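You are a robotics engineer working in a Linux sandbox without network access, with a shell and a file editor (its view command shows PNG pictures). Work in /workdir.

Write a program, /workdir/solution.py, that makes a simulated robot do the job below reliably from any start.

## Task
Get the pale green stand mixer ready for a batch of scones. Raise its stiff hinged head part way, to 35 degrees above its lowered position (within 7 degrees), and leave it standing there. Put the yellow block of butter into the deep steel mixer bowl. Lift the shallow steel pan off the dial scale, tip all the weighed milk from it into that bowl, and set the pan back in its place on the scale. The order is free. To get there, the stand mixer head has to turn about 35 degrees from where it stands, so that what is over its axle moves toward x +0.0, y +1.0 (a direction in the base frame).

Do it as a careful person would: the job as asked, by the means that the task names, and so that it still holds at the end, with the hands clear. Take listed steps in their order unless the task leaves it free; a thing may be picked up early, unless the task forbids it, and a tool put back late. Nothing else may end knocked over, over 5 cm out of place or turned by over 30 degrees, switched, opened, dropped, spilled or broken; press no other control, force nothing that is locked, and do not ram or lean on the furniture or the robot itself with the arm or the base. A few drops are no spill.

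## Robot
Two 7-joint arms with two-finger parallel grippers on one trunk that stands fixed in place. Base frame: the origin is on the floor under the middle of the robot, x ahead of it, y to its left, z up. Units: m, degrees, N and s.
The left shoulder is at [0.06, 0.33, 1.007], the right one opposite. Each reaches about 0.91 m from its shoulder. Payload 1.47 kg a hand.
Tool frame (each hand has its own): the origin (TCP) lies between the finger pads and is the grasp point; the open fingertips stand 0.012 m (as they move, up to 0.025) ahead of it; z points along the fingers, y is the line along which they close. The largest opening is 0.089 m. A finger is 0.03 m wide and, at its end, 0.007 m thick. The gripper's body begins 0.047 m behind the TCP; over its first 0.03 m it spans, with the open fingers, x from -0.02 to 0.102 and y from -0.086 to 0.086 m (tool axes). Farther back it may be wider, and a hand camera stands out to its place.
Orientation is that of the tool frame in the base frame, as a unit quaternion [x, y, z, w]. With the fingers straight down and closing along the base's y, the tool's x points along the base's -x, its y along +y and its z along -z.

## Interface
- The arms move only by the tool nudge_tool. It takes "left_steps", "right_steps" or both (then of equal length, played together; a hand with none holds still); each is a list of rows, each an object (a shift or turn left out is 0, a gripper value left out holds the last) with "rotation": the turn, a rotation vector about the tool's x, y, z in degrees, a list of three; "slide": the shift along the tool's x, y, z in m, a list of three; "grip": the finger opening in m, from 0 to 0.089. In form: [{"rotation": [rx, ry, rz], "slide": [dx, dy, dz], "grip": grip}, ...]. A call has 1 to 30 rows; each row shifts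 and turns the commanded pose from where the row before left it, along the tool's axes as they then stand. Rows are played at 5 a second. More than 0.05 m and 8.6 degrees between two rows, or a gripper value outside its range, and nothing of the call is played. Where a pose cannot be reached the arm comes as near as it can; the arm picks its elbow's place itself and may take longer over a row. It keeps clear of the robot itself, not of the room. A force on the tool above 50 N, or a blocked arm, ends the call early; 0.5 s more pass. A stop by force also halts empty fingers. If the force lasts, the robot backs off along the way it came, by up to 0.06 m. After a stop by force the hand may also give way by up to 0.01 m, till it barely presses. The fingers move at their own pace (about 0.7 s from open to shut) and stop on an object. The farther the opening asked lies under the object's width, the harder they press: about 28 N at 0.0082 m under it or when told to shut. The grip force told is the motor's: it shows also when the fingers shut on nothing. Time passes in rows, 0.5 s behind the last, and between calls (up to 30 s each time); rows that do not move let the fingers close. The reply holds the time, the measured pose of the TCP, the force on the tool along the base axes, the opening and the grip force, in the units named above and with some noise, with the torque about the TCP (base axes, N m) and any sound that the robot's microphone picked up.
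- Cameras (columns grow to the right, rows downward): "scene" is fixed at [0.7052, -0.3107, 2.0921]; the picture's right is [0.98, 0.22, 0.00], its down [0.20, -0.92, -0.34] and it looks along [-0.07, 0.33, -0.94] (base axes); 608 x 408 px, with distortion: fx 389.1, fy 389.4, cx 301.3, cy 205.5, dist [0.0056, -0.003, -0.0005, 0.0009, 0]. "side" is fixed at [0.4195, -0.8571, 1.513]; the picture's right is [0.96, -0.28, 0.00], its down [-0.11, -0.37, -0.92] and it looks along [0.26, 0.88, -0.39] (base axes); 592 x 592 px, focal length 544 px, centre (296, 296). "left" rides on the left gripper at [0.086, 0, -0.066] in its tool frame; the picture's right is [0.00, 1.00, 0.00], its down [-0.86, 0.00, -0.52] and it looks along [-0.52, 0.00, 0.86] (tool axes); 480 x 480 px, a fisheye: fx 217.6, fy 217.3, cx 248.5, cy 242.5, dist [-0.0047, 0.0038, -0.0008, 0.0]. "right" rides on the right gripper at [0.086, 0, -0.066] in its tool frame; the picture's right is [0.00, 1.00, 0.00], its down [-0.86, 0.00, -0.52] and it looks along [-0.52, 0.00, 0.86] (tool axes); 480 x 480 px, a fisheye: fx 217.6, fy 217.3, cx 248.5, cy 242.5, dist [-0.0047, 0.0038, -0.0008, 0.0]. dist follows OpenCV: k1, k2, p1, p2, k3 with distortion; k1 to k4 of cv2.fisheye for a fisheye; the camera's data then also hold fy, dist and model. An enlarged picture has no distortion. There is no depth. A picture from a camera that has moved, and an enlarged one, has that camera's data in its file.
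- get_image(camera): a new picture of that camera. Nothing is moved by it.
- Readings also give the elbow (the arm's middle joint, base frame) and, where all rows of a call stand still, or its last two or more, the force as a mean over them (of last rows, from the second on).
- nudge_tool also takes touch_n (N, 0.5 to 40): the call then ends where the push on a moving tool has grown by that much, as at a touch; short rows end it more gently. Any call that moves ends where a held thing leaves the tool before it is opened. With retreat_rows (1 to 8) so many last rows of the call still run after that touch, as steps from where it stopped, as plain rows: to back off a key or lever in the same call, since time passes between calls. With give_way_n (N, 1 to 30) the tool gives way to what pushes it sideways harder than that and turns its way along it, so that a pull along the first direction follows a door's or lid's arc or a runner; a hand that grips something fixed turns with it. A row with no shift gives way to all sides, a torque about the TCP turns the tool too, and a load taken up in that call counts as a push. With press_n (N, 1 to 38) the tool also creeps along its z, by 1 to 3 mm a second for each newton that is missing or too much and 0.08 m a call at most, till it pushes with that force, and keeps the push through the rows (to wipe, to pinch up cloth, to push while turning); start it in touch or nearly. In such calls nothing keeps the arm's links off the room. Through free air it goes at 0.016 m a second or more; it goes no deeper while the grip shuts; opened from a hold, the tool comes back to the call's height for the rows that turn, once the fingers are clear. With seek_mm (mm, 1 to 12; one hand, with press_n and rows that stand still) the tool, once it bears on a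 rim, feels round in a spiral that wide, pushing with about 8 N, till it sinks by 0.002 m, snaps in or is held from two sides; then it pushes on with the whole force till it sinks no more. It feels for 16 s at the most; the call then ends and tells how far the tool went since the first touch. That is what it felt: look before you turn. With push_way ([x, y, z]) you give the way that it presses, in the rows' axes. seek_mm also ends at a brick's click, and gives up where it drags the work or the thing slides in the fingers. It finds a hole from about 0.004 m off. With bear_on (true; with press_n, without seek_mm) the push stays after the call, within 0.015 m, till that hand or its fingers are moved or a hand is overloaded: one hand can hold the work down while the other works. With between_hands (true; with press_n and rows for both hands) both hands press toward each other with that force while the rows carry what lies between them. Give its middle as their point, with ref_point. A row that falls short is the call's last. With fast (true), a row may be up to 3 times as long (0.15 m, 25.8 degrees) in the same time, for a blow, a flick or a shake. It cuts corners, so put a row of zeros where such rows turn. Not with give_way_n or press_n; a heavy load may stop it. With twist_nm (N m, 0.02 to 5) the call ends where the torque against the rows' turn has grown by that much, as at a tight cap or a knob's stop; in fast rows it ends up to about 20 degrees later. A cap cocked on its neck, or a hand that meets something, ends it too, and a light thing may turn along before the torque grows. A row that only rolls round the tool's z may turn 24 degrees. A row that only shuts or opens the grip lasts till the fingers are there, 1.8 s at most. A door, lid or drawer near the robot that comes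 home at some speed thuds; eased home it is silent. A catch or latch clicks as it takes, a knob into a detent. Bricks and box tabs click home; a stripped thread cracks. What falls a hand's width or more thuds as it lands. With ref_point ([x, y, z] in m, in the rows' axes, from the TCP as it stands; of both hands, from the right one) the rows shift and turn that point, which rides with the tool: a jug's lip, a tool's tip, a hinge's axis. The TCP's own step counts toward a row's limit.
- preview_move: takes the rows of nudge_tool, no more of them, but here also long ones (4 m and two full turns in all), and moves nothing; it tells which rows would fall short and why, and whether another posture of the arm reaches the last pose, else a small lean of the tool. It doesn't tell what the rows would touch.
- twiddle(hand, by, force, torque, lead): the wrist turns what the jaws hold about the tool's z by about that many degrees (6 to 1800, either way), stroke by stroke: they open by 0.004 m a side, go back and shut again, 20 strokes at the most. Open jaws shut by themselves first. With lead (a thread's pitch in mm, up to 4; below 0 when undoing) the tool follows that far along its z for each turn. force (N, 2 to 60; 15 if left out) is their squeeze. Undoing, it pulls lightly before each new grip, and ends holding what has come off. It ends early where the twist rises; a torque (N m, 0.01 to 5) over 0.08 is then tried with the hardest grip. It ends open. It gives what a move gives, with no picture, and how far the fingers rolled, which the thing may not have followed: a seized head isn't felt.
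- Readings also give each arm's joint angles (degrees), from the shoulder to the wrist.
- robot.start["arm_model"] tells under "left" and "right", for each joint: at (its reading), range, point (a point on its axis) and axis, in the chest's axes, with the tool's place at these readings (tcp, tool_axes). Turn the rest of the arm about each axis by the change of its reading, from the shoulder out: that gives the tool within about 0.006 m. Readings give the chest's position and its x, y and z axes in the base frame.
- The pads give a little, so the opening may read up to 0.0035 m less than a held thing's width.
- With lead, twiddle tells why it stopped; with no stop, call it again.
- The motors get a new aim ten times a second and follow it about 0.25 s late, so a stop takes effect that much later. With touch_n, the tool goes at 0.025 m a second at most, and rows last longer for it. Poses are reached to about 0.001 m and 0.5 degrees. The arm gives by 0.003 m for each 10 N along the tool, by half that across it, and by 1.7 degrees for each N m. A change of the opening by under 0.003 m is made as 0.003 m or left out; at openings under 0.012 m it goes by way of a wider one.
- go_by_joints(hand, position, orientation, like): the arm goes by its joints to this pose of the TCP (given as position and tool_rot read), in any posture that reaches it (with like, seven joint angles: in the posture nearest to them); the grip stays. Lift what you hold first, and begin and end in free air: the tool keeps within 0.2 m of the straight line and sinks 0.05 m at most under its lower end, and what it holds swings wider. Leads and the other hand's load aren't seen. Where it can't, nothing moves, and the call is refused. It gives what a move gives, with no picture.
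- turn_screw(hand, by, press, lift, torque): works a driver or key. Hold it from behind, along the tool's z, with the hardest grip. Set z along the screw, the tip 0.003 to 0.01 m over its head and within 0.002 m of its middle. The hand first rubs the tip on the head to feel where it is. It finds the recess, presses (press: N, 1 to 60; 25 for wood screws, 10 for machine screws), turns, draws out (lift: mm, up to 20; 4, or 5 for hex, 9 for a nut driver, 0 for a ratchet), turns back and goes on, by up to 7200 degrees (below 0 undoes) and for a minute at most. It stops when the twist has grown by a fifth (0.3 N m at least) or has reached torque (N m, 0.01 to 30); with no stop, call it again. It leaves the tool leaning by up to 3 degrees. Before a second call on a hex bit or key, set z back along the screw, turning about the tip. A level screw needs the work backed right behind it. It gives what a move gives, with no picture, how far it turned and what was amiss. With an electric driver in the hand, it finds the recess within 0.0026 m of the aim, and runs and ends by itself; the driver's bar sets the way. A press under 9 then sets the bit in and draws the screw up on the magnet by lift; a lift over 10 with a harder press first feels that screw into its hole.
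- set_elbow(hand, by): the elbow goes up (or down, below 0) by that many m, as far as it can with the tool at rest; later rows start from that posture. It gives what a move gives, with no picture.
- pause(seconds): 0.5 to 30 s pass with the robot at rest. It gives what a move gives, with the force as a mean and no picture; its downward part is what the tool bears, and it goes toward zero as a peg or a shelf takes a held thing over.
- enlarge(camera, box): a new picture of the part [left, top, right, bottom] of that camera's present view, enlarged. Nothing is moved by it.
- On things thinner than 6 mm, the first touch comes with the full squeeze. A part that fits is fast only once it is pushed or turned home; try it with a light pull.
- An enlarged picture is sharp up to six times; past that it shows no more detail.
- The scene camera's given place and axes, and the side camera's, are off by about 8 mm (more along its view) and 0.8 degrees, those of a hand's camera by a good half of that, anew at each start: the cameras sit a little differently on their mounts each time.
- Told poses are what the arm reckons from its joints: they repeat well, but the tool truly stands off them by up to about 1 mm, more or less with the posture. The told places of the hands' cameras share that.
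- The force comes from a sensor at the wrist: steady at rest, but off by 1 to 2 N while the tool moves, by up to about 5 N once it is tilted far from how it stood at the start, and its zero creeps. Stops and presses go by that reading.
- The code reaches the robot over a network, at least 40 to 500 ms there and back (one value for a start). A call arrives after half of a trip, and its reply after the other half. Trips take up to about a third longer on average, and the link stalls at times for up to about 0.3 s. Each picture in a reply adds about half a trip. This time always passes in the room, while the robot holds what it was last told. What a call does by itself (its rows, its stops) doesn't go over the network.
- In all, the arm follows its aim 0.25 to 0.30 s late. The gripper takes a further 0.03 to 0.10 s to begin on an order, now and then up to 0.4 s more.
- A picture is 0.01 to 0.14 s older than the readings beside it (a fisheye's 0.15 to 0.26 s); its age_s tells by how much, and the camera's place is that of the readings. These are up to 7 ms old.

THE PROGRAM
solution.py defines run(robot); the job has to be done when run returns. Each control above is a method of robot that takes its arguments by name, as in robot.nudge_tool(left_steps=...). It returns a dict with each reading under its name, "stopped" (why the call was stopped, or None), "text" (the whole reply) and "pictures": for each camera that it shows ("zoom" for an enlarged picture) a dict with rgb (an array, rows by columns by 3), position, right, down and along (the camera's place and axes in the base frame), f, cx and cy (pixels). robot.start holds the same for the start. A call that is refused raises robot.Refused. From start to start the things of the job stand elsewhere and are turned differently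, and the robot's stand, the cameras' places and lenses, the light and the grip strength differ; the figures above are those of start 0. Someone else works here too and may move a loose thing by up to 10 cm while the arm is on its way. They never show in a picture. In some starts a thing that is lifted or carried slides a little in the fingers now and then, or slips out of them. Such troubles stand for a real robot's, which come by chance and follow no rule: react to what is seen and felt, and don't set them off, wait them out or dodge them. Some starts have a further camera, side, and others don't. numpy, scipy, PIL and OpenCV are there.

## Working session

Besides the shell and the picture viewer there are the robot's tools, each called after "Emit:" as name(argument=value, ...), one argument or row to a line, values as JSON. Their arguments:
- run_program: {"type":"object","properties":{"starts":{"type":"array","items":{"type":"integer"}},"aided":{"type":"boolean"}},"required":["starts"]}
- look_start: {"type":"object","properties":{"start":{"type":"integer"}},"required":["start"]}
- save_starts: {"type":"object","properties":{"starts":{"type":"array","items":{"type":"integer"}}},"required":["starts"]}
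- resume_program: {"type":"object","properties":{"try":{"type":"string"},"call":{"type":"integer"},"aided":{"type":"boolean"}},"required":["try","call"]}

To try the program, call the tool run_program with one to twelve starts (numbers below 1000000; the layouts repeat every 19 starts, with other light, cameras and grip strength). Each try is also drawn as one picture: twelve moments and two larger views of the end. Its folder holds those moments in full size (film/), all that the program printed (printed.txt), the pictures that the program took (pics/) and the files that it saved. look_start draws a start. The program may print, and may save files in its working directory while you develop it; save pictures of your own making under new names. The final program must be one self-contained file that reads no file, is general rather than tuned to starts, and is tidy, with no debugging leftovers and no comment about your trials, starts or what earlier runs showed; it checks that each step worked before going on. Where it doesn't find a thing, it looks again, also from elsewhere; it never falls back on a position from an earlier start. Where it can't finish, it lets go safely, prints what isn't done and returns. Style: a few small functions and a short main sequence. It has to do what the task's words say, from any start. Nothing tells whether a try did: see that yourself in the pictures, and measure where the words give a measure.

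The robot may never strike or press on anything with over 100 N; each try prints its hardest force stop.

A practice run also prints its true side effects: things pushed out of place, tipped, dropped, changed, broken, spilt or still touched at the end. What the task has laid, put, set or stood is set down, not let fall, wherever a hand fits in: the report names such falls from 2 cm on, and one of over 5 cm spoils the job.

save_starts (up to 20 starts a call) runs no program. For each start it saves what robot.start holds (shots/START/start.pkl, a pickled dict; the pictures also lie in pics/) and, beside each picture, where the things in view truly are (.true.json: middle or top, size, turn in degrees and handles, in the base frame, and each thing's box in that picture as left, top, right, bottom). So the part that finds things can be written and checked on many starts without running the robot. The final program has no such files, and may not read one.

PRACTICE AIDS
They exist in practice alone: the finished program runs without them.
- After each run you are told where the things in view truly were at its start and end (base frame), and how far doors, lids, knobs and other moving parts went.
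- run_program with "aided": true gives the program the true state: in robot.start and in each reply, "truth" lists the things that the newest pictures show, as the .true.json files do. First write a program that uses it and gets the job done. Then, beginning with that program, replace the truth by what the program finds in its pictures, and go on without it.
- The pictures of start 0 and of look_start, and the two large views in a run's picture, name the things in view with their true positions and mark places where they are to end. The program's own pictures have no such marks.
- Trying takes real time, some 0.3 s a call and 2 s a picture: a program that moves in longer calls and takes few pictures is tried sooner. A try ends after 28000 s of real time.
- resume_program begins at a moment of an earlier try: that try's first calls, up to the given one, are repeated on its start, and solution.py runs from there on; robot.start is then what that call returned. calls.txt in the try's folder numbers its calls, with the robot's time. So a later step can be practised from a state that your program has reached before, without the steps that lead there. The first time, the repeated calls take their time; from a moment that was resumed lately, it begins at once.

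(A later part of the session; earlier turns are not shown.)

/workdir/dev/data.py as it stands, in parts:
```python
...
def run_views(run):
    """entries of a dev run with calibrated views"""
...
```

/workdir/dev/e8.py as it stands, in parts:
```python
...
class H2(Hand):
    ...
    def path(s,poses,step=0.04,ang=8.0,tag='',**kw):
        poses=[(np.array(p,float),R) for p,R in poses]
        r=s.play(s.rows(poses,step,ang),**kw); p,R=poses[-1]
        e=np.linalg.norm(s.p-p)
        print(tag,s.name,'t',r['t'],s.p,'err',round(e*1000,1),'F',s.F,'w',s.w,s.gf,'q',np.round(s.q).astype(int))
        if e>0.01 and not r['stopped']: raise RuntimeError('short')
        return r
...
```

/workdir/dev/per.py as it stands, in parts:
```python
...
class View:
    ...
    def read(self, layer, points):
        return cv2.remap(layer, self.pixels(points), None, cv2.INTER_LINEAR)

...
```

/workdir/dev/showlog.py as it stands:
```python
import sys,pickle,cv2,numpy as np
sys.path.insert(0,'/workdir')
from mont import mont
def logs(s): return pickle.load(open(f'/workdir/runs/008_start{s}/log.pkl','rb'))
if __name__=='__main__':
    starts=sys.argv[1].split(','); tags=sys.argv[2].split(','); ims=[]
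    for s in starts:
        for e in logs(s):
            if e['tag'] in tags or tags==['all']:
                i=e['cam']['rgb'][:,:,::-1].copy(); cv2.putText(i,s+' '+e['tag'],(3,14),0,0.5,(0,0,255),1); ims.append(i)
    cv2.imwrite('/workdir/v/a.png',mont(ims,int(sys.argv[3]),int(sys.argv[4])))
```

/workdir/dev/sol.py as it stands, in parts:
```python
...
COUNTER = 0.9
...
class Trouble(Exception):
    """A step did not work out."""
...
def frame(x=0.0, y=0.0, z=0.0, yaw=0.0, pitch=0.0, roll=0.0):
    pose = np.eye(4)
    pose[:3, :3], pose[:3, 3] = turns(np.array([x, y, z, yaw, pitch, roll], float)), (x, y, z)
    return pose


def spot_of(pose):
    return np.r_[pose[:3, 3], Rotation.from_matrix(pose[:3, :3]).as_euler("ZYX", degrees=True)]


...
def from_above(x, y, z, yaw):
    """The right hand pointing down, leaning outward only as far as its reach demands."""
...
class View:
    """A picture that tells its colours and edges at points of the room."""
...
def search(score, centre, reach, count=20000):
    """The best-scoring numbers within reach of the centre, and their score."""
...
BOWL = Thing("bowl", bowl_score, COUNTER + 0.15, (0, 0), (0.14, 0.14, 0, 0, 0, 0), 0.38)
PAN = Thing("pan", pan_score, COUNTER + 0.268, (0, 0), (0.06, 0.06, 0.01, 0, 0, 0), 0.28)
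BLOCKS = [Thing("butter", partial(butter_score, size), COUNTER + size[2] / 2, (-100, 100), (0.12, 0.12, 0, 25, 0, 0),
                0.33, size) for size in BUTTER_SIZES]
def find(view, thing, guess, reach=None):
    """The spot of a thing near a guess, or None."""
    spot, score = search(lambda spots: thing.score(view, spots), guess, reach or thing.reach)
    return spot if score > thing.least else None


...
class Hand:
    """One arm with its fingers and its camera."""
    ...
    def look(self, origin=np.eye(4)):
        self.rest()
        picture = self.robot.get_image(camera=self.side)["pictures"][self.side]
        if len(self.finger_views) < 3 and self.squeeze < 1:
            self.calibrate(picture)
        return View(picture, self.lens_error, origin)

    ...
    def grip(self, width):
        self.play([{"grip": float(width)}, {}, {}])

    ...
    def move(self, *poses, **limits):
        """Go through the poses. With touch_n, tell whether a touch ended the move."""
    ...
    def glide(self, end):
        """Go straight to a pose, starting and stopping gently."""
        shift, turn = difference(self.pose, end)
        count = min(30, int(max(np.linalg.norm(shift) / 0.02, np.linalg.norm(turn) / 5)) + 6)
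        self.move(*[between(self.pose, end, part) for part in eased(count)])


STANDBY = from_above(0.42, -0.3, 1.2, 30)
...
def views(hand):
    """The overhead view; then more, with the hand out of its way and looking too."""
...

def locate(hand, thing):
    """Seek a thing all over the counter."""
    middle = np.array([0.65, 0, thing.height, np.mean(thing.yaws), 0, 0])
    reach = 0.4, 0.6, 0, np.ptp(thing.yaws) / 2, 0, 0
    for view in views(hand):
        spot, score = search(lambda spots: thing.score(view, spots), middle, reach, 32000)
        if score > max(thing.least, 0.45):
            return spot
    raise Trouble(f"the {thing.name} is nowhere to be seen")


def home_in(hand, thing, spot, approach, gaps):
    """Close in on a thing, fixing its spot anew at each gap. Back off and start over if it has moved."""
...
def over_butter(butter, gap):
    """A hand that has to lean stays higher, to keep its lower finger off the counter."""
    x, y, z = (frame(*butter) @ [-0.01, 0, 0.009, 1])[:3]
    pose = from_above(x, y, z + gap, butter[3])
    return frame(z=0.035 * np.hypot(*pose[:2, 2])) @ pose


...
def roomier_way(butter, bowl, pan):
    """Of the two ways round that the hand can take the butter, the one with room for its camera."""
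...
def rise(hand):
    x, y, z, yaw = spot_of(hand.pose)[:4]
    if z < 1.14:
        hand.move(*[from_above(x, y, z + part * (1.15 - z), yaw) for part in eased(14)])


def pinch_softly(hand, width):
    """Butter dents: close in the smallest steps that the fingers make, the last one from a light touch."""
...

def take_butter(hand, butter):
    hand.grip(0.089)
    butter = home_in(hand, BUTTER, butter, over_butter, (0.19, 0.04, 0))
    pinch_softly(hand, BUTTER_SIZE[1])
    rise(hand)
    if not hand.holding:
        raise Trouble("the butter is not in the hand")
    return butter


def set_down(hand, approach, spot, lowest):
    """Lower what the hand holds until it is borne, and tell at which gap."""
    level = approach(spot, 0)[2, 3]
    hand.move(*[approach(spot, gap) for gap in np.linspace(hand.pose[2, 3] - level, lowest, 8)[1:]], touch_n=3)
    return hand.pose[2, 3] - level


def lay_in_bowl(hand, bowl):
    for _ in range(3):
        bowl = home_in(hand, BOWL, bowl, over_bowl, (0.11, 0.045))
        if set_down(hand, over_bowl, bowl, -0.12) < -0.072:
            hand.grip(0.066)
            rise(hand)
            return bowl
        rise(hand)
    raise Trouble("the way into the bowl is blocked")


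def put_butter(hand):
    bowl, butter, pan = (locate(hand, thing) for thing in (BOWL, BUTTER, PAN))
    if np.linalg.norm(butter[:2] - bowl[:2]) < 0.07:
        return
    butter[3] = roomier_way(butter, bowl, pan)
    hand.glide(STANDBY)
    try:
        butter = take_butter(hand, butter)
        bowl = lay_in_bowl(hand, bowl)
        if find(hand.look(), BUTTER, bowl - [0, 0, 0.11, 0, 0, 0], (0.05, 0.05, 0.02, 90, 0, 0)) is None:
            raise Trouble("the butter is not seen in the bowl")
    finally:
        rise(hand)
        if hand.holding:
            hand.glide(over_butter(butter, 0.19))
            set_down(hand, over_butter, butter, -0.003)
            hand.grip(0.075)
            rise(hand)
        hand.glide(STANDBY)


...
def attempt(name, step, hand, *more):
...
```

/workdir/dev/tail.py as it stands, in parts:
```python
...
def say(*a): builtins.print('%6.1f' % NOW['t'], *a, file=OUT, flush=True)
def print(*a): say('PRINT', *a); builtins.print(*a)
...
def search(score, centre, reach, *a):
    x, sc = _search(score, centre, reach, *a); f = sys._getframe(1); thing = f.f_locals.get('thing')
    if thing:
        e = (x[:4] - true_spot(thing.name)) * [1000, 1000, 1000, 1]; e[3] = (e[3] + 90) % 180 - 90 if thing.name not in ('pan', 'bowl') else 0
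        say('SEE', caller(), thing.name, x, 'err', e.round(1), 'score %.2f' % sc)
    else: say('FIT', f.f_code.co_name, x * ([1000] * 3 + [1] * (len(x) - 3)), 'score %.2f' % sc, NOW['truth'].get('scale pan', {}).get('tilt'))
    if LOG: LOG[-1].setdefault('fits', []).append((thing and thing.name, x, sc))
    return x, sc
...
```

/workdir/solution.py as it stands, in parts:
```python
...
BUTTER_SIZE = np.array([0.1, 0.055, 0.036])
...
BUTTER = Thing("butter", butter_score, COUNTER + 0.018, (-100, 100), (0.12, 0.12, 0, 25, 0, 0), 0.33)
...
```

```bash
cd /workdir; python3 - <<'P'
s=open('dev/sol.py').read()
def rep(a,b):
    global s
    assert s.count(a)==1,(s.count(a),a); s=s.replace(a,b)
rep('''def locate(hand, thing):
    """Seek a thing all over the counter."""
    middle = np.array([0.65, 0, thing.height, np.mean(thing.yaws), 0, 0])
    reach = 0.4, 0.6, 0, np.ptp(thing.yaws) / 2, 0, 0
    for view in views(hand):
        spot, score = search(lambda spots: thing.score(view, spots), middle, reach, 32000)
        if score > max(thing.least, 0.45):
            return spot
    raise Trouble(f"the {thing.name} is nowhere to be seen")
''','''def scan(view, thing):
    """The likeliest spot of a thing all over the counter, and its score."""
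    middle = np.array([0.65, 0, thing.height, np.mean(thing.yaws), 0, 0])
    return search(partial(thing.score, view), middle, (0.4, 0.6, 0, np.ptp(thing.yaws) / 2, 0, 0), 32000)


def locate(hand, *shapes):
    """The spot of a thing, in the first of its shapes that fits about as well as any."""
    for view in views(hand):
        fits = [scan(view, shape) for shape in shapes]
        least = max(0.45, shapes[0].least, *(score - 0.15 for _, score in fits))
        for spot, score in fits:
            if score > least:
                return spot
    raise Trouble(f"the {shapes[0].name} is nowhere to be seen")
''')
rep("search(lambda spots: thing.score(view, spots), guess, reach or thing.reach)","search(partial(thing.score, view), guess, reach or thing.reach)")
rep('''    """A hand that has to lean stays higher, to keep its lower finger off the counter."""
    x, y, z = (frame(*butter) @ [-0.01, 0, 0.009, 1])[:3]
    pose = from_above(x, y, z + gap, butter[3])
''','''    """Near the block's top. A hand that has to lean stays higher, to keep its lower finger off the counter."""
    x, y, z = (frame(*butter) @ [-0.01, 0, max(0.009, butter[2] - COUNTER - 0.025), 1])[:3]
    pose = from_above(x, y, z + gap, butter[3])
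''')
rep('''def take_butter(hand, butter):
    hand.grip(0.089)
    butter = home_in(hand, BUTTER, butter, over_butter, (0.19, 0.04, 0))
    pinch_softly(hand, BUTTER_SIZE[1])
    rise(hand)
    if not hand.holding:
        raise Trouble("the butter is not in the hand")
    return butter
''','''def lift_butter(hand, block, butter):
    pinch_softly(hand, block.size[1])
    seat = np.linalg.inv(hand.pose) @ frame(*butter)
    rise(hand)
    expected = spot_of(hand.pose @ seat)
    seen = find(hand.look(), block, expected, (0.01, 0.01, 0.035, 0, 0, 0))
    if not hand.holding or seen is not None and seen[2] < expected[2] - 0.014:
        raise Trouble("the butter slips from the fingers")
''')
rep("set_down(hand, over_bowl, bowl, -0.12) < -0.072","set_down(hand, over_bowl, bowl, -0.12) < -0.06")
rep('''    bowl, butter, pan = (locate(hand, thing) for thing in (BOWL, BUTTER, PAN))
    if np.linalg.norm(butter[:2] - bowl[:2]) < 0.07:
        return
    butter[3] = roomier_way(butter, bowl, pan)
    hand.glide(STANDBY)
    try:
        butter = take_butter(hand, butter)
        bowl = lay_in_bowl(hand, bowl)
        if find(hand.look(), BUTTER, bowl - [0, 0, 0.11, 0, 0, 0], (0.05, 0.05, 0.02, 90, 0, 0)) is None:
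            raise Trouble("the butter is not seen in the bowl")
''','''    bowl, pan, butter = locate(hand, BOWL), locate(hand, PAN), locate(hand, *BLOCKS)
    if np.linalg.norm(butter[:2] - bowl[:2]) < 0.07:
        return
    block = min(BLOCKS, key=lambda block: abs(block.height - butter[2]))
    butter[3] = roomier_way(butter, bowl, pan)
    hand.glide(STANDBY)
    hand.grip(0.089)
    try:
        butter = home_in(hand, block, butter, over_butter, (0.19, 0.04, 0))
        lift_butter(hand, block, butter)
        floor = lay_in_bowl(hand, bowl) - [0, 0, 0.11, 0, 0, 0]
        view = hand.look()
        if all(find(view, block, floor, (0.05, 0.05, 0.02, 90, 0, 0)) is None for block in BLOCKS):
            raise Trouble("the butter is not seen in the bowl")
''')
open('dev/sol.py','w').write(s)
t=open('dev/tail.py').read()
t=t.replace("thing = f.f_locals.get('thing')","thing = f.f_locals.get('thing')")
open('dev/tail.py','w').write(t)
P
cat > dev/t23.py <<'P'
# in-hand butter fits on logged pictures
from data import *
np.set_printoptions(precision=1)
for d in sorted(glob.glob('/workdir/runs/0[12]*_start*')):
    run=os.path.basename(d)
    if run[:3] not in ('013','016','018','026') or not os.path.exists(d+'/log.pkl'): continue
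    o=[]
    for e in run_views(run):
        if 'lay_in_bowl' in e['tag'] and e['side']=='right' and e['pose'][2,3]>1.14 and e['r']['right_gripper_force']>1.2:
            v=View(e['cam'],e['err']); t=e['truth']['butter']; c=np.array(t['centre'])
            exp=spot_of(e['pose']@frame(0.01,0,0.009,roll=180))
            x,sc=search(partial(BLOCKS[0].score,v),exp,(0.01,0.01,0.035,0,0,0))
            o.append('sag %.0f true %.0f tilt %s sc %.2f'%((exp[2]-x[2])*1e3,(exp[2]-c[2])*1e3,t.get('tilt'),sc))
    print(run,o[:2])
P
cd dev; time python3 t23.py
```

```text
013_start11 ['sag 5 true 6 tilt 6 sc 0.54']
013_start15 ['sag 3 true -1 tilt 0 sc 0.66', 'sag 3 true -1 tilt 0 sc 0.65']
013_start17 ['sag 1 true -2 tilt 2 sc 0.65']
013_start2 ['sag 1 true -2 tilt 0 sc 0.66', 'sag 2 true -1 tilt 0 sc 0.65']
013_start3 ['sag -6 true -1 tilt 13 sc 0.64', 'sag 2 true -1 tilt 8 sc 0.64']
013_start4 ['sag 10 true 12 tilt 5 sc 0.69']
013_start6 ['sag 3 true -1 tilt 0 sc 0.75']
013_start8 ['sag 4 true -0 tilt 0 sc 0.63']
016_start1 ['sag 0 true -1 tilt 1 sc 0.71']
016_start11 ['sag 0 true 1 tilt 10 sc 0.56']
016_start15 ['sag 4 true -1 tilt 0 sc 0.68', 'sag 4 true -1 tilt 0 sc 0.67']
016_start18 ['sag 4 true -1 tilt 0 sc 0.60']
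016_start34 ['sag 1 true -1 tilt 1 sc 0.47']
016_start4 ['sag 3 true -0 tilt 3 sc 0.63']
018_start15 ['sag 4 true -1 tilt 0 sc 0.71', 'sag 4 true -1 tilt 0 sc 0.67']
018_start28 ['sag 12 true 7 tilt 2 sc 0.66']
018_start29 ['sag 3 true 0 tilt 0 sc 0.65', 'sag 3 true -0 tilt 0 sc 0.65']
018_start31 ['sag 2 true 1 tilt 0 sc 0.64']
018_start32 ['sag 10 true 6 tilt 2 sc 0.61']
018_start34 ['sag 3 true 1 tilt 0 sc 0.52']
018_start35 ['sag 3 true 0 tilt 0 sc 0.56']
018_start4 ['sag 6 true 3 tilt 1 sc 0.71']
026_start1 ['sag 4 true 4 tilt 1 sc 0.69']
026_start11 ['sag 0 true 3 tilt 9 sc 0.56']
026_start28 ['sag 31 true 28 tilt 0 sc 0.67', 'sag 27 true 39 tilt 43 sc 0.50']
026_start31 ['sag 3 true 1 tilt 0 sc 0.63']
026_start32 ['sag 3 true 1 tilt 0 sc 0.67']
026_start46 ['sag 1 true -0 tilt 1 sc 0.67']
026_start76 ['sag 4 true 17 tilt 16 sc 0.43']
026_start9 ['sag 8 true 0 tilt 1 sc 0.58', 'sag 8 true 1 tilt 0 sc 0.58']
real	0m14.002s
user	0m11.328s
sys	0m2.050s
```

```bash
cd /workdir; diff dev/sol_026.py dev/sol.py; python3 -c "
import sys; sys.path.insert(0,'dev'); import sol; print('ok')"; ls runs | tail -3
```

```text
6a7
> from functools import partial
18c19
< BUTTER_SIZE = np.array([0.1, 0.055, 0.036])
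---
> BUTTER_SIZES = (0.1, 0.055, 0.036), (0.1, 0.036, 0.055), (0.055, 0.036, 0.1)  # lying flat, on its side, on its end
191c192
< def butter_score(view, spots):
---
> def butter_score(size, view, spots):
193c194
<     half = BUTTER_SIZE / 2 - 0.0015
---
>     half = np.array(size) / 2 - 0.0015
216c217
< Thing = namedtuple("Thing", "name score height yaws reach least")
---
> Thing = namedtuple("Thing", "name score height yaws reach least size", defaults=[None])
219d219
< BUTTER = Thing("butter", butter_score, COUNTER + 0.018, (-100, 100), (0.12, 0.12, 0, 25, 0, 0), 0.33)
221a222,223
> BLOCKS = [Thing("butter", partial(butter_score, size), COUNTER + size[2] / 2, (-100, 100), (0.12, 0.12, 0, 25, 0, 0),
>                 0.33, size) for size in BUTTER_SIZES]
226c228
<     spot, score = search(lambda spots: thing.score(view, spots), guess, reach or thing.reach)
---
>     spot, score = search(partial(thing.score, view), guess, reach or thing.reach)
327,328c329,330
< def locate(hand, thing):
<     """Seek a thing all over the counter."""
---
> def scan(view, thing):
>     """The likeliest spot of a thing all over the counter, and its score."""
330c332,336
<     reach = 0.4, 0.6, 0, np.ptp(thing.yaws) / 2, 0, 0
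---
>     return search(partial(thing.score, view), middle, (0.4, 0.6, 0, np.ptp(thing.yaws) / 2, 0, 0), 32000)
> 
> 
> def locate(hand, *shapes):
>     """The spot of a thing, in the first of its shapes that fits about as well as any."""
332,335c338,343
<         spot, score = search(lambda spots: thing.score(view, spots), middle, reach, 32000)
<         if score > max(thing.least, 0.45):
<             return spot
<     raise Trouble(f"the {thing.name} is nowhere to be seen")
---
>         fits = [scan(view, shape) for shape in shapes]
>         least = max(0.45, shapes[0].least, *(score - 0.15 for _, score in fits))
>         for spot, score in fits:
>             if score > least:
>                 return spot
>     raise Trouble(f"the {shapes[0].name} is nowhere to be seen")
416,417c424,425
<     """A hand that has to lean stays higher, to keep its lower finger off the counter."""
<     x, y, z = (frame(*butter) @ [-0.01, 0, 0.009, 1])[:3]
---
>     """Near the block's top. A hand that has to lean stays higher, to keep its lower finger off the counter."""
>     x, y, z = (frame(*butter) @ [-0.01, 0, max(0.009, butter[2] - COUNTER - 0.025), 1])[:3]
457,460c465,467
< def take_butter(hand, butter):
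<     hand.grip(0.089)
<     butter = home_in(hand, BUTTER, butter, over_butter, (0.19, 0.04, 0))
<     pinch_softly(hand, BUTTER_SIZE[1])
---
> def lift_butter(hand, block, butter):
>     pinch_softly(hand, block.size[1])
>     seat = np.linalg.inv(hand.pose) @ frame(*butter)
462,464c469,472
<     if not hand.holding:
<         raise Trouble("the butter is not in the hand")
<     return butter
---
>     expected = spot_of(hand.pose @ seat)
>     seen = find(hand.look(), block, expected, (0.01, 0.01, 0.035, 0, 0, 0))
>     if not hand.holding or seen is not None and seen[2] < expected[2] - 0.014:
>         raise Trouble("the butter slips from the fingers")
477c485
<         if set_down(hand, over_bowl, bowl, -0.12) < -0.072:
---
>         if set_down(hand, over_bowl, bowl, -0.12) < -0.06:
486c494
<     bowl, butter, pan = (locate(hand, thing) for thing in (BOWL, BUTTER, PAN))
---
>     bowl, pan, butter = locate(hand, BOWL), locate(hand, PAN), locate(hand, *BLOCKS)
488a497
>     block = min(BLOCKS, key=lambda block: abs(block.height - butter[2]))
490a500
>     hand.grip(0.089)
492,494c502,506
<         butter = take_butter(hand, butter)
<         bowl = lay_in_bowl(hand, bowl)
<         if find(hand.look(), BUTTER, bowl - [0, 0, 0.11, 0, 0, 0], (0.05, 0.05, 0.02, 90, 0, 0)) is None:
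---
>         butter = home_in(hand, block, butter, over_butter, (0.19, 0.04, 0))
>         lift_butter(hand, block, butter)
>         floor = lay_in_bowl(hand, bowl) - [0, 0, 0.11, 0, 0, 0]
>         view = hand.look()
>         if all(find(view, block, floor, (0.05, 0.05, 0.02, 90, 0, 0)) is None for block in BLOCKS):
ok
026_start46
026_start76
026_start9
```

```bash
cd /workdir; head -30 dev/x5.py; awk '$0 ~ /15[0-9]\.[0-9]/' runs/026_start28/calls.txt | cut -c1-140 | head; head -3 runs/026_start28/calls.txt | cut -c1-200
```

```text
PAN_GRIP = frame(-0.1345, 0, 0, pitch=PITCH) @ frame(yaw=90, roll=90) @ frame(z=DEPTH)
def run(robot):
    hand = Hand(robot, "right")
    pan = locate(hand, PAN); pan[3] = 13; hand.grip(0.04)
    place = home_in(hand, PAN, pan, before_pan, (0.1, 0.06))
    bowl = locate(hand, BOWL)
    def inhand():
        hand.look(); t = NOW['truth']['scale pan']
        return (np.array(t['centre']) - hand.pose[:3, 3]) @ hand.pose[:3, :3] * 1e3, t['tilt'], hand.width * 1e3, hand.load
    for k in range(6):
        t = NOW['truth']['scale pan']; here = np.r_[t['centre'][:2], 1.168, (t['yaw'] + 13 + 360) % 360 - 180, 0, 0]
        hand.glide(before_pan(here, 0.03)); hand.move(before_pan(here, 0))
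        for width in (0.025, 0.018, 0.013, 0): hand.grip(width)
        say('EXP take w %.1f' % (hand.width * 1e3))
        hand.glide(frame(z=0.04) @ hand.pose); a = inhand(); say('EXP   lift', a[0].round(0), '%d %.1f %.1f' % a[1:])
        for j in range(4):
            hand.glide((frame(0.05, 0.03, 0.13) @ pouring(bowl, 0) if j % 2 == 0 else frame(z=.04) @ frame(*place)) @ PAN_GRIP)
            b = inhand()
            if np.linalg.norm(b[0] - a[0]) > 3: say('EXP   SLIDE', j, b[0].round(0), '%d %.1f %.1f' % b[1:]); break
        leave_pan(hand, place); hand.look()
        say('EXP needle', NOW['truth'].get('dial scale needle', {}).get('now'))
69 150.2 s nudge_tool
70 153.3 s nudge_tool
71 153.4 s get_image
72 153.9 s get_image
73 159.0 s nudge_tool
74 159.0 s get_image
1 0.5 s get_image
2 5.4 s nudge_tool
3 5.6 s get_image
```

```bash
cd /workdir; cat > dev/x6.py <<'P'
def run(robot):
    r = robot.get_image(camera="right"); robot.start = dict(robot.start, pictures=r["pictures"])
    hand = Hand(robot, "right")
    attempt("butter", put_butter, hand)
P
cat dev/sol.py dev/x6.py dev/tail.py > solution.py
```

```text
(no output)
```

Emit:
resume_program(
  try="runs/026_start28",
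  call=70,
  aided=true,
)

```text
start 28: the program ran to its end; ended at 217 s after 36 calls; force stops 0; side effects: none; picture: runs/027_start28/film.png
truly, at the start (base frame, m): stand mixer head middle [0.544, 0.33, 1.186], turned to -0.0 degrees (shut 0.0, open 50.0); butter middle [0.571, -0.317, 0.918], turned 83.0 degrees; mixer bowl middle [0.539, -0.064, 0.975], turned -46.0 degrees; scale pan middle [0.872, -0.038, 1.147], turned -180.0 degrees; stand mixer speed dial middle [0.617, 0.405, 1.189], turned to 0.0 degrees (shut 0.0, open 120.0); stand mixer beater middle [0.545, 0.25, 1.032], turned to 0.0 degrees (shut 0.0, open 180.0); stand mixer middle [0.545, 0.32, 1.013], turned 0.0 degrees
truly, at the end (base frame, m): stand mixer head middle [0.543, 0.383, 1.247], turned to 34.4 degrees (shut 0.0, open 50.0); butter middle [0.517, -0.057, 0.959], turned -149.0 degrees; mixer bowl middle [0.537, -0.066, 0.975], turned -44.0 degrees; scale pan middle [0.872, -0.038, 1.147], turned -180.0 degrees; stand mixer beater middle [0.544, 0.229, 1.165], turned to 0.0 degrees (shut 0.0, open 180.0); stand mixer speed dial middle [0.616, 0.445, 1.208], turned to 0.0 degrees (shut 0.0, open 120.0); stand mixer middle [0.545, 0.32, 1.013], turned 0.0 degrees
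truly, parts that move: stand mixer head turns from 0 (shut) to 50 (open) degrees: -0 at the start, -0 to 34.4 on the way, 34.4 at the end; stand mixer speed dial turns from 0 (shut) to 120 (open) degrees: 0 at the start, 0 to 0 on the way, 0 at the end; stand mixer beater turns from 0 (shut) to 180 (open) degrees: 0 at the start, 0 to 0 on the way, 0 at the end; dial scale cradle slides from -2 (shut) to 16 (open) mm: 0.4 at the start, 0.4 to 0.4 on the way, 0.4 at the end
```

```bash
cd /workdir; cut -c1-175 runs/027_start28/out.txt | sed -E 's/ q \[[^]]*\]//' | grep -v FIT
```

```text
 153.3 SEE scan<locate<put_butter bowl [ 0.526 -0.06   1.05   0.     0.     0.   ] err [ 2.5 -7.4  0.   0. ] score 0.74
 153.3 SEE scan<locate<put_butter pan [ 0.876 -0.049  1.168  0.     0.     0.   ] err [  3.6 -11.    0.    0. ] score 0.71
 153.3 SEE scan<locate<put_butter butter [ 0.541 -0.254  0.918 65.723  0.     0.   ] err [  7.    3.  -32.  -85.3] score 0.38
 153.3 SEE scan<locate<put_butter butter [  0.542  -0.288   0.927 -30.521   0.      0.   ] err [  7.6 -31.5 -22.5  -1.5] score 0.44
 153.3 SEE scan<locate<put_butter butter [  0.531  -0.268   0.95  -21.198   0.      0.   ] err [ -3.3 -11.3   0.    7.8] score 0.62
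 159.4    put_butter 14  at [0.42, -0.3, 1.2006] F [0.1, 0.0, 0.1] w 0.0509 0.0   
 161.0    put_butter 3 0.089 at [0.42, -0.3001, 1.2006] F [0.2, -0.1, 0.0] w 0.0888 0.0   
 164.8    home_in<put_butter 16  at [0.521, -0.2649, 1.1642] F [0.2, 0.1, 0.0] w 0.0888 0.1   
 165.9 SEE find<home_in<put_butter butter [  0.535  -0.258   0.95  -25.452   0.      0.   ] err [ 1.3 -1.   0.   3.5] score 0.57
 173.0    home_in<put_butter 4  at [0.5265, -0.2537, 1.0152] F [0.4, 0.1, 0.0] w 0.0888 0.0   
 174.1 SEE find<home_in<put_butter butter [  0.536  -0.257   0.95  -25.956   0.      0.   ] err [ 1.8 -0.3  0.   3. ] score 0.62
 176.9    home_in<put_butter 1  at [0.5265, -0.2533, 0.9747] F [0.1, -0.2, 0.1] w 0.0888 0.1   
 177.9 SEE find<home_in<put_butter butter [  0.536  -0.257   0.95  -26.175   0.      0.   ] err [ 1.6 -0.4  0.   2.8] score 0.49
 179.9    pinch_softly<lift_butter<put_butter 3 0.0444 at [0.5264, -0.2534, 0.9749] F [0.2, -0.1, 0.1] w 0.044 0.1   
 181.1    pinch_softly<lift_butter<put_butter 3 0.0413 at [0.5264, -0.2534, 0.9749] F [0.2, -0.1, 0.2] w 0.0408 0.2   
 182.3    pinch_softly<lift_butter<put_butter 3 0.0382 at [0.5264, -0.2534, 0.9749] F [-0.2, -0.1, 0.0] w 0.0381 0.0   
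 183.5    pinch_softly<lift_butter<put_butter 3 0.0351 at [0.5263, -0.2535, 0.975] F [-0.4, -0.4, 0.4] w 0.0355 1.3   
 184.9    pinch_softly<lift_butter<put_butter 3 0.032 at [0.5263, -0.2534, 0.9752] F [0.4, 0.1, 0.7] w 0.0339 6.8   
 189.4    rise<lift_butter<put_butter 14  at [0.527, -0.2526, 1.1495] F [-0.1, 0.2, -2.4] w 0.0339 6.4   
 190.4 SEE find<lift_butter<put_butter butter [  0.535  -0.256   1.123 -26.175   0.112  -0.026] err [ 0.9  0.1 -2.  -0.2] score 0.51
 194.8    home_in<lay_in_bowl<put_butter 17  at [0.506, -0.0706, 1.1598] F [0.0, 0.1, -1.9] w 0.0339 6.7   
 195.8 SEE find<home_in<lay_in_bowl<put_butter bowl [ 0.525 -0.054  1.05   0.     0.     0.   ] err [ 1.3 -1.9  0.   0. ] score 0.58
 199.4    home_in<lay_in_bowl<put_butter 2  at [0.505, -0.0657, 1.0948] F [-0.1, 0.2, -2.2] w 0.0339 6.7   
 200.5 SEE find<home_in<lay_in_bowl<put_butter bowl [ 0.525 -0.053  1.05   0.     0.     0.   ] err [ 1.2 -0.9  0.   0. ] score 0.55
 206.2    set_down<lay_in_bowl<put_butter 7  at [0.5052, -0.0644, 0.9878] F [1.4, 1.4, -2.1] w 0.0339 6.3 stopped in row 5 (right hand): the force
 207.7    lay_in_bowl<put_butter 3 0.066 at [0.5044, -0.0644, 0.9883] F [0.4, 0.0, -0.1] w 0.0656 0.0   
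 211.1    rise<lay_in_bowl<put_butter 14  at [0.5046, -0.0656, 1.1495] F [-0.1, 0.0, -0.3] w 0.0656 0.0   
 212.2 SEE find<put_butter butter [ 0.491 -0.073  0.92  29.516  0.     0.   ] err [-26.2 -15.6 -39.   -1.5] score 0.45
 216.8    put_butter 18  at [0.4199, -0.2996, 1.2014] F [0.0, -0.1, -0.2] w 0.0656 0.0   
```

```bash
cd /workdir; sed -i 's/butter\[2\] - COUNTER - 0.025)/butter[2] - COUNTER - 0.03)/' dev/sol.py; cat > dev/x6.py <<'P'
def run(robot):
    r = robot.get_image(camera="right"); robot.start = dict(robot.start, pictures=r["pictures"])
    hand = Hand(robot, "right")
    hand.grip(0.01)
    b = frame(0.534, -0.257, 0, -29)
    def at(d, z): return from_above(*(b @ [d, 0, z, 1])[:3], -29)
    hand.glide(at(-0.06, 1.12)); hand.glide(at(-0.06, 1.01)); hand.move(*[at(d, 1.01) for d in np.linspace(-0.055, 0.015, 20)]); hand.glide(at(0.0, 1.15)); hand.glide(STANDBY); hand.look()
    say('EXP', NOW['truth']['butter'])
    attempt("butter", put_butter, hand)
P
cat dev/sol.py dev/x6.py dev/tail.py > solution.py
```

```text
(no output)
```

Emit:
resume_program(
  try="runs/026_start28",
  call=70,
  aided=true,
)

```text
start 28: the program ran to its end; ended at 396 s after 123 calls; force stops 0; side effects: none; picture: runs/028_start28/film.png
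truly, at the start (base frame, m): stand mixer head middle [0.544, 0.33, 1.186], turned to -0.0 degrees (shut 0.0, open 50.0); butter middle [0.571, -0.317, 0.918], turned 83.0 degrees; mixer bowl middle [0.539, -0.064, 0.975], turned -46.0 degrees; scale pan middle [0.872, -0.038, 1.147], turned -180.0 degrees; stand mixer speed dial middle [0.617, 0.405, 1.189], turned to 0.0 degrees (shut 0.0, open 120.0); stand mixer beater middle [0.545, 0.25, 1.032], turned to 0.0 degrees (shut 0.0, open 180.0); stand mixer middle [0.545, 0.32, 1.013], turned 0.0 degrees
truly, at the end (base frame, m): stand mixer head middle [0.543, 0.383, 1.247], turned to 34.4 degrees (shut 0.0, open 50.0); butter middle [0.516, -0.057, 0.959], turned -149.0 degrees; mixer bowl middle [0.536, -0.066, 0.975], turned -45.0 degrees; scale pan middle [0.872, -0.038, 1.147], turned -180.0 degrees; stand mixer beater middle [0.544, 0.229, 1.165], turned to 0.0 degrees (shut 0.0, open 180.0); stand mixer speed dial middle [0.616, 0.445, 1.208], turned to 0.0 degrees (shut 0.0, open 120.0); stand mixer middle [0.545, 0.32, 1.013], turned 0.0 degrees
truly, parts that move: stand mixer head turns from 0 (shut) to 50 (open) degrees: -0 at the start, -0 to 34.4 on the way, 34.4 at the end; stand mixer speed dial turns from 0 (shut) to 120 (open) degrees: 0 at the start, 0 to 0 on the way, 0 at the end; stand mixer beater turns from 0 (shut) to 180 (open) degrees: 0 at the start, 0 to 0 on the way, 0 at the end; dial scale cradle slides from -2 (shut) to 16 (open) mm: 0.4 at the start, 0.4 to 0.4 on the way, 0.4 at the end
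```

```bash
cd /workdir; d=$(ls -d runs/*_start28 | tail -1); echo $d; cut -c1-175 $d/out.txt | sed -E 's/ q \[[^]]*\]//' | grep -E "SEE.*butter \[|EXP|TROUBLE|PRINT|\*\*|set_down|pinch.* w 0.03" | head -50
```

```text
runs/028_start28
 168.5   ** butter world [ 0.536 -0.24   0.95 ] -> [ 0.583 -0.264  0.957] yaw 154.0 tilt 90 tcp [ 0.547 -0.264  1.01 ]
 171.7   ** butter world [ 0.583 -0.264  0.957] -> [ 0.561 -0.254  0.95 ] yaw -26.0 tilt 90 tcp [ 0.533 -0.257  1.15 ]
 176.8 EXP {'name': 'butter', 'centre': [0.561, -0.254, 0.95], 'size': [0.1, 0.055, 0.036], 'yaw': -26.0, 'tilt': 90, 'foot_top_z': [0.9, 1.0]}
 176.8 SEE scan<locate<put_butter butter [ 0.571 -0.251  0.918 64.876  0.     0.   ] err [ 10.    2.8 -32.  -89.1] score 0.34
 176.8 SEE scan<locate<put_butter butter [  0.575  -0.285   0.927 -23.236   0.      0.   ] err [ 13.7 -31.3 -22.5   2.8] score 0.43
 176.8 SEE scan<locate<put_butter butter [  0.558  -0.266   0.95  -20.398   0.      0.   ] err [ -3.1 -11.8   0.    5.6] score 0.60
 187.9 SEE find<home_in<put_butter butter [  0.562  -0.255   0.95  -24.349   0.      0.   ] err [ 1.1 -0.6  0.   1.7] score 0.58
 196.1 SEE find<home_in<put_butter butter [  0.563  -0.254   0.95  -25.764   0.      0.   ] err [1.8 0.  0.  0.2] score 0.55
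 199.7 SEE find<home_in<put_butter butter [  0.563  -0.254   0.95  -25.048   0.      0.   ] err [ 2.  -0.2  0.   1. ] score 0.31
 204.7 SEE find<home_in<put_butter butter [  0.562  -0.255   0.95  -25.69    0.      0.   ] err [ 0.7 -0.8  0.   0.3] score 0.58
 212.8 SEE find<home_in<put_butter butter [  0.563  -0.254   0.95  -25.987   0.      0.   ] err [ 2.3 -0.2  0.   0. ] score 0.56
 216.5 SEE find<home_in<put_butter butter [  0.563  -0.254   0.95  -25.278   0.      0.   ] err [ 2.5 -0.3  0.   0.7] score 0.34
 221.0    pinch_softly<lift_butter<put_butter 3 0.0382 at [0.5542, -0.2494, 0.9694] F [0.1, -0.3, 0.2] w 0.0381 0.3   
 222.2    pinch_softly<lift_butter<put_butter 3 0.0351 at [0.5542, -0.2495, 0.9694] F [0.4, -0.6, 0.2] w 0.0355 0.9   
 223.6    pinch_softly<lift_butter<put_butter 3 0.032 at [0.5543, -0.2494, 0.9696] F [0.3, 0.1, 0.7] w 0.0339 7.2   
 228.1   ** butter in hand [0.007 0.    0.02 ] -> [ 0.008 -0.     0.03 ] yaw 153.0 tilt 90 tcp [ 0.555 -0.25   1.15 ]
 229.1 SEE find<lift_butter<put_butter butter [  0.56   -0.251   1.117 -25.279   0.535  -0.235] err [-2.4  1.8 -3.3  1.7] score 0.57
 233.5   ** butter in hand [ 0.008 -0.     0.03 ] -> [0.008 0.    0.035] yaw -148.0 tilt 90 tcp [ 0.507 -0.07   1.16 ]
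 244.5    set_down<lay_in_bowl<put_butter 7  at [0.5064, -0.0643, 1.0003] F [0.6, 0.5, -1.5] w 0.0339 6.5 stopped in row 5 (right hand): the force
 260.7    set_down<lay_in_bowl<put_butter 7  at [0.5059, -0.0639, 0.9998] F [0.7, 0.8, -1.5] w 0.0339 6.7 stopped in row 5 (right hand): the force
 276.9    set_down<lay_in_bowl<put_butter 7  at [0.5061, -0.0637, 0.9993] F [0.6, 0.2, -1.7] w 0.0339 6.1 stopped in row 5 (right hand): the force 
 280.3 TROUBLE lay_in_bowl<put_butter the way into the bowl is blocked
 284.4   ** butter in hand [ 0.008 -0.     0.034] -> [ 0.008 -0.     0.039] yaw 153.0 tilt 90 tcp [ 0.554 -0.25   1.16 ]
 292.0    set_down<put_butter 7  at [0.5546, -0.2505, 0.9914] F [0.2, -0.3, -2.2] w 0.0339 6.4 stopped in row 7 (right hand): the force on the t
 301.1 SEE scan<locate<put_butter butter [ 0.539 -0.305  0.918 62.957  0.     0.   ] err [-17.8 -52.7 -32.   -1. ] score 0.33
 301.1 SEE scan<locate<put_butter butter [  0.57   -0.282   0.927 -23.453   0.      0.   ] err [ 12.8 -30.1 -22.5 -87.5] score 0.42
 301.1 SEE scan<locate<put_butter butter [  0.554  -0.264   0.95  -20.246   0.      0.   ] err [ -3.2 -11.8   0.  -84.2] score 0.62
 311.6 SEE find<home_in<put_butter butter [  0.558  -0.253   0.95  -25.81    0.      0.   ] err [  1.2  -1.4   0.  -89.8] score 0.54
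 319.7 SEE find<home_in<put_butter butter [  0.559  -0.252   0.95  -26.29    0.      0.   ] err [ 1.7 -0.4  0.  89.7] score 0.57
 323.3 SEE find<home_in<put_butter butter [  0.56   -0.253   0.95  -27.172   0.      0.   ] err [ 2.8 -0.5  0.  88.8] score 0.33
 328.3 SEE find<home_in<put_butter butter [  0.558  -0.253   0.95  -25.81    0.      0.   ] err [  1.   -1.2   0.  -89.8] score 0.58
 336.4 SEE find<home_in<put_butter butter [  0.559  -0.252   0.95  -26.626   0.      0.   ] err [ 2.1 -0.2  0.  89.4] score 0.54
 340.1 SEE find<home_in<put_butter butter [  0.56   -0.252   0.95  -26.752   0.      0.   ] err [ 2.5 -0.4  0.  89.2] score 0.32
 345.2 SEE find<home_in<put_butter butter [  0.558  -0.253   0.95  -26.414   0.      0.   ] err [ 1.4 -1.3  0.  89.6] score 0.50
 353.2 SEE find<home_in<put_butter butter [  0.559  -0.252   0.95  -26.163   0.      0.   ] err [ 1.7 -0.4  0.  89.8] score 0.51
 356.9 SEE find<home_in<put_butter butter [  0.559  -0.253   0.95  -26.689   0.      0.   ] err [ 2.3 -0.5  0.  89.3] score 0.33
 361.4    pinch_softly<lift_butter<put_butter 3 0.0382 at [0.5492, -0.2484, 0.9702] F [0.0, 0.0, -0.3] w 0.0381 0.0   
 362.6    pinch_softly<lift_butter<put_butter 3 0.0351 at [0.5492, -0.2484, 0.9703] F [0.0, -0.2, 0.0] w 0.0355 0.6   
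 363.9    pinch_softly<lift_butter<put_butter 3 0.032 at [0.5495, -0.2483, 0.9705] F [-0.2, -0.1, 0.4] w 0.0339 6.3   
 369.5 SEE find<lift_butter<put_butter butter [  0.557  -0.251   1.126 -26.69    0.53   -0.246] err [  0.3   0.1  -2.9 -19.7] score 0.48
 385.8    set_down<lay_in_bowl<put_butter 7  at [0.5051, -0.0645, 0.9831] F [0.7, 0.6, -2.6] w 0.0339 6.4 stopped in row 6 (right hand): the force
 391.8 SEE find<put_butter butter [ 0.518 -0.051  0.938 37.643  0.     0.   ] err [  1.6   6.3 -21.2   6.6] score 0.39
```

```bash
cd /workdir; python3 - <<'P'
s=open('dev/sol.py').read()
def rep(a,b):
    global s
    assert s.count(a)==1,(s.count(a),a); s=s.replace(a,b)
rep("butter[2] - COUNTER - 0.03)","butter[2] - COUNTER - 0.025)")
rep("def lay_in_bowl(hand, bowl):","def lay_in_bowl(hand, block, bowl):")
rep("set_down(hand, over_bowl, bowl, -0.12) < -0.06:","set_down(hand, over_bowl, bowl, -0.12) < block.size[2] / 2 - 0.078:")
rep("lay_in_bowl(hand, bowl) - ","lay_in_bowl(hand, block, bowl) - ")
open('dev/sol.py','w').write(s)
P
sed -i 's/np.linspace(-0.055, 0.015, 20)/np.linspace(-0.055, 0.05, 28)/; s/hand.glide(at(0.0, 1.15))/hand.glide(at(0.03, 1.15))/' dev/x6.py; cat dev/sol.py dev/x6.py dev/tail.py > solution.py
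```

```text
(no output)
```

Emit:
resume_program(
  try="runs/026_start28",
  call=70,
  aided=true,
)

```text
start 28: the program ran to its end; ended at 241 s after 44 calls; force stops 0; side effects: none; picture: runs/029_start28/film.png
truly, at the start (base frame, m): stand mixer head middle [0.544, 0.33, 1.186], turned to -0.0 degrees (shut 0.0, open 50.0); butter middle [0.571, -0.317, 0.918], turned 83.0 degrees; mixer bowl middle [0.539, -0.064, 0.975], turned -46.0 degrees; scale pan middle [0.872, -0.038, 1.147], turned -180.0 degrees; stand mixer speed dial middle [0.617, 0.405, 1.189], turned to 0.0 degrees (shut 0.0, open 120.0); stand mixer beater middle [0.545, 0.25, 1.032], turned to 0.0 degrees (shut 0.0, open 180.0); stand mixer middle [0.545, 0.32, 1.013], turned 0.0 degrees
truly, at the end (base frame, m): stand mixer head middle [0.543, 0.383, 1.247], turned to 34.4 degrees (shut 0.0, open 50.0); butter middle [0.518, -0.056, 0.96], turned -146.0 degrees; mixer bowl middle [0.537, -0.066, 0.975], turned -44.0 degrees; scale pan middle [0.872, -0.038, 1.147], turned -180.0 degrees; stand mixer beater middle [0.544, 0.229, 1.165], turned to 0.0 degrees (shut 0.0, open 180.0); stand mixer speed dial middle [0.616, 0.445, 1.208], turned to 0.0 degrees (shut 0.0, open 120.0); stand mixer middle [0.545, 0.32, 1.013], turned 0.0 degrees
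truly, parts that move: stand mixer head turns from 0 (shut) to 50 (open) degrees: -0 at the start, -0 to 34.4 on the way, 34.4 at the end; stand mixer speed dial turns from 0 (shut) to 120 (open) degrees: 0 at the start, 0 to 0 on the way, 0 at the end; stand mixer beater turns from 0 (shut) to 180 (open) degrees: 0 at the start, 0 to 0 on the way, 0 at the end; dial scale cradle slides from -2 (shut) to 16 (open) mm: 0.4 at the start, 0.4 to 0.4 on the way, 0.4 at the end
```

```bash
cd /workdir; d=$(ls -d runs/*_start28 | tail -1); echo $d; cut -c1-165 $d/out.txt | sed -E 's/ q \[[^]]*\]//' | grep -E "SEE.*butter \[|EXP|TROUBLE|PRINT|\*\*|set_down|pinch.* w 0.03[0-5]" | head -30
```

```text
runs/029_start28
 170.1   ** butter world [ 0.534 -0.257  0.95 ] -> [ 0.614 -0.303  0.95 ] yaw 151.0 tilt 90 tcp [ 0.578 -0.281  1.01 ]
 178.4 EXP {'name': 'butter', 'centre': [0.614, -0.303, 0.95], 'size': [0.1, 0.055, 0.036], 'yaw': 89.0, 'tilt': 90, 'foot_top_z': [0.9, 1.0]}
 178.4 SEE scan<locate<put_butter butter [  0.601  -0.317   0.918 -28.951   0.      0.   ] err [-13.3 -13.9 -32.   62. ] score 0.33
 178.4 SEE scan<locate<put_butter butter [  0.624  -0.336   0.927 -31.588   0.      0.   ] err [ 10.5 -32.6 -22.5  59.4] score 0.43
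 178.4 SEE scan<locate<put_butter butter [  0.611  -0.315   0.95  -24.423   0.      0.   ] err [ -2.9 -12.2   0.   66.6] score 0.66
 189.5 SEE find<home_in<put_butter butter [  0.615  -0.304   0.95  -28.65    0.      0.   ] err [ 1.3 -1.4  0.  62.4] score 0.59
 197.8 SEE find<home_in<put_butter butter [  0.616  -0.304   0.95  -29.623   0.      0.   ] err [ 2.1 -0.6  0.  61.4] score 0.56
 201.5 SEE find<home_in<put_butter butter [  0.616  -0.304   0.95  -29.322   0.      0.   ] err [ 2.1 -1.   0.  61.7] score 0.41
 207.2    pinch_softly<lift_butter<put_butter 3 0.0351 at [0.6072, -0.2989, 0.9752] F [-0.4, -0.4, 0.5] w 0.0355 1.2   
 208.6    pinch_softly<lift_butter<put_butter 3 0.032 at [0.6075, -0.2988, 0.9755] F [0.3, 0.0, 0.5] w 0.0339 6.5   
 214.2 SEE find<lift_butter<put_butter butter [  0.616  -0.302   1.122 -29.321  -0.224  -0.416] err [ 1.5  0.4 -1.9 71.7] score 0.49
 218.8   ** butter in hand [ 0.007 -0.     0.025] -> [0.007 0.    0.03 ] yaw -145.0 tilt 90 tcp [ 0.506 -0.071  1.161]
 230.0    set_down<lay_in_bowl<put_butter 7  at [0.5053, -0.0657, 0.9947] F [0.1, -0.1, -2.3] w 0.0339 6.0 stopped in row 5 (right hand)
 236.1 SEE find<put_butter butter [ 0.52  -0.055  0.92  33.023  0.     0.   ] err [  1.6   1.3 -40.   -1. ] score 0.44
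```

```bash
cd /workdir; cat > dev/x6.py <<'P'
def run(robot):
    r = robot.get_image(camera="right"); robot.start = dict(robot.start, pictures=r["pictures"])
    hand = Hand(robot, "right")
    hand.grip(0.089)
    b = np.array([0.544, -0.2625, 0.95, -29, 0, 0])
    hand.glide(over_butter(b, 0.15)); hand.glide(over_butter(b, -0.005)); pinch_softly(hand, 0.036)
    hand.glide(frame(z=0.04) @ hand.pose); hand.glide(frame(x=0.02) @ hand.pose @ frame(pitch=-48))
    try: hand.move(frame(z=-0.05) @ hand.pose, touch_n=2)
    except Trouble: pass
    hand.grip(0.05); hand.glide(frame(z=0.12) @ hand.pose); hand.glide(STANDBY); hand.look()
    say('EXP', NOW['truth']['butter'])
    attempt("butter", put_butter, hand)
P
cat dev/sol.py dev/x6.py dev/tail.py > solution.py
```

```text
(no output)
```

Emit:
resume_program(
  try="runs/026_start28",
  call=70,
  aided=true,
)

```text
start 28: the program crashed; ended at 184 s after 15 calls; force stops 0; side effects: none; picture: runs/030_start28/film.png
truly, at the start (base frame, m): stand mixer head middle [0.544, 0.33, 1.186], turned to -0.0 degrees (shut 0.0, open 50.0); butter middle [0.571, -0.317, 0.918], turned 83.0 degrees; mixer bowl middle [0.539, -0.064, 0.975], turned -46.0 degrees; scale pan middle [0.872, -0.038, 1.147], turned -180.0 degrees; stand mixer speed dial middle [0.617, 0.405, 1.189], turned to 0.0 degrees (shut 0.0, open 120.0); stand mixer beater middle [0.545, 0.25, 1.032], turned to 0.0 degrees (shut 0.0, open 180.0); stand mixer middle [0.545, 0.32, 1.013], turned 0.0 degrees
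truly, at the end (base frame, m): stand mixer head middle [0.543, 0.383, 1.247], turned to 34.4 degrees (shut 0.0, open 50.0); butter middle [0.569, -0.266, 0.927], turned 151.0 degrees; mixer bowl middle [0.537, -0.065, 0.975], turned -44.0 degrees; scale pan middle [0.872, -0.038, 1.147], turned -180.0 degrees; stand mixer beater middle [0.544, 0.229, 1.165], turned to 0.0 degrees (shut 0.0, open 180.0); stand mixer speed dial middle [0.616, 0.445, 1.208], turned to 0.0 degrees (shut 0.0, open 120.0); stand mixer middle [0.545, 0.32, 1.013], turned 0.0 degrees; dial scale middle [0.851, -0.017, 0.998], turned -135.0 degrees; dial scale cradle middle [0.872, -0.038, 1.12], slid to 0.0004 (shut -0.002, open 0.016)
truly, parts that move: stand mixer head turns from 0 (shut) to 50 (open) degrees: -0 at the start, -0 to 34.4 on the way, 34.4 at the end; stand mixer speed dial turns from 0 (shut) to 120 (open) degrees: 0 at the start, 0 to 0 on the way, 0 at the end; stand mixer beater turns from 0 (shut) to 180 (open) degrees: 0 at the start, 0 to 0 on the way, 0 at the end; dial scale cradle slides from -2 (shut) to 16 (open) mm: 0.4 at the start, 0.4 to 0.4 on the way, 0.4 at the end
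Traceback (most recent call last):
  File "solution.py", line 713, in run
    try: _run(Spy(robot))
         ~~~~^^^^^^^^^^^^
  File "solution.py", line 654, in run
    hand.grip(0.05); hand.glide(frame(z=0.12) @ hand.pose); hand.glide(STANDBY); hand.look()
                     ~~~~~~~~~~^^^^^^^^^^^^^^^^^^^^^^^^^^^
  File "solution.py", line 310, in glide
    self.move(*[between(self.pose, end, part) for part in eased(count)])
    ~~~~~~~~~^^^^^^^^^^^^^^^^^^^^^^^^^^^^^^^^^^^^^^^^^^^^^^^^^^^^^^^^^^^
  File "solution.py", line 303, in move
    raise Trouble(f"the {self.side} arm cannot reach that far")
<run_path>.Trouble: the right arm cannot reach that far
```

```bash
cd /workdir; d=$(ls -d runs/*_start28 | tail -1); echo $d; cut -c1-165 $d/out.txt | sed -E 's/ q \[[^]]*\]//' | grep -E "SEE.*butter \[|EXP|TROUBLE|PRINT|\*\*|set_down|pinch.* w 0.03[0-5]" | head -30
```

```text
runs/030_start28
 169.6    pinch_softly 3 0.0351 at [0.535, -0.258, 0.971] F [0.3, 0.1, 0.5] w 0.0352 0.4   
 171.0    pinch_softly 3 0.032 at [0.535, -0.258, 0.9711] F [0.2, -0.2, 0.5] w 0.0339 6.5   
 183.8 TROUBLE  the right arm cannot reach that far
```

```bash
cd /workdir; tail -2 runs/030_start28/calls.txt; cat > dev/x6.py <<'P'
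def run(robot):
    r = robot.get_image(camera="right"); robot.start = dict(robot.start, pictures=r["pictures"])
    hand = Hand(robot, "right")
    hand.glide(STANDBY)
    attempt("butter", put_butter, hand)
P
cat dev/sol.py dev/x6.py dev/tail.py > solution.py
```

```text
84 181.8 s nudge_tool
85 183.8 s nudge_tool
```

Emit:
resume_program(
  try="runs/030_start28",
  call=85,
  aided=true,
)

```text
start 28: the program ran to its end; ended at 251 s after 37 calls; force stops 0; side effects: none; picture: runs/031_start28/film.png
truly, at the start (base frame, m): stand mixer head middle [0.544, 0.33, 1.186], turned to -0.0 degrees (shut 0.0, open 50.0); butter middle [0.571, -0.317, 0.918], turned 83.0 degrees; mixer bowl middle [0.539, -0.064, 0.975], turned -46.0 degrees; scale pan middle [0.872, -0.038, 1.147], turned -180.0 degrees; stand mixer speed dial middle [0.617, 0.405, 1.189], turned to 0.0 degrees (shut 0.0, open 120.0); stand mixer beater middle [0.545, 0.25, 1.032], turned to 0.0 degrees (shut 0.0, open 180.0); stand mixer middle [0.545, 0.32, 1.013], turned 0.0 degrees
truly, at the end (base frame, m): stand mixer head middle [0.543, 0.383, 1.247], turned to 34.4 degrees (shut 0.0, open 50.0); butter middle [0.519, -0.056, 0.944], turned -147.0 degrees; mixer bowl middle [0.536, -0.066, 0.975], turned -44.0 degrees; scale pan middle [0.872, -0.038, 1.147], turned -180.0 degrees; stand mixer beater middle [0.544, 0.229, 1.165], turned to 0.0 degrees (shut 0.0, open 180.0); stand mixer speed dial middle [0.616, 0.445, 1.208], turned to 0.0 degrees (shut 0.0, open 120.0); stand mixer middle [0.545, 0.32, 1.013], turned 0.0 degrees
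truly, parts that move: stand mixer head turns from 0 (shut) to 50 (open) degrees: -0 at the start, -0 to 34.4 on the way, 34.4 at the end; stand mixer speed dial turns from 0 (shut) to 120 (open) degrees: 0 at the start, 0 to 0 on the way, 0 at the end; stand mixer beater turns from 0 (shut) to 180 (open) degrees: 0 at the start, 0 to 0 on the way, 0 at the end; dial scale cradle slides from -2 (shut) to 16 (open) mm: 0.4 at the start, 0.4 to 0.4 on the way, 0.4 at the end
```

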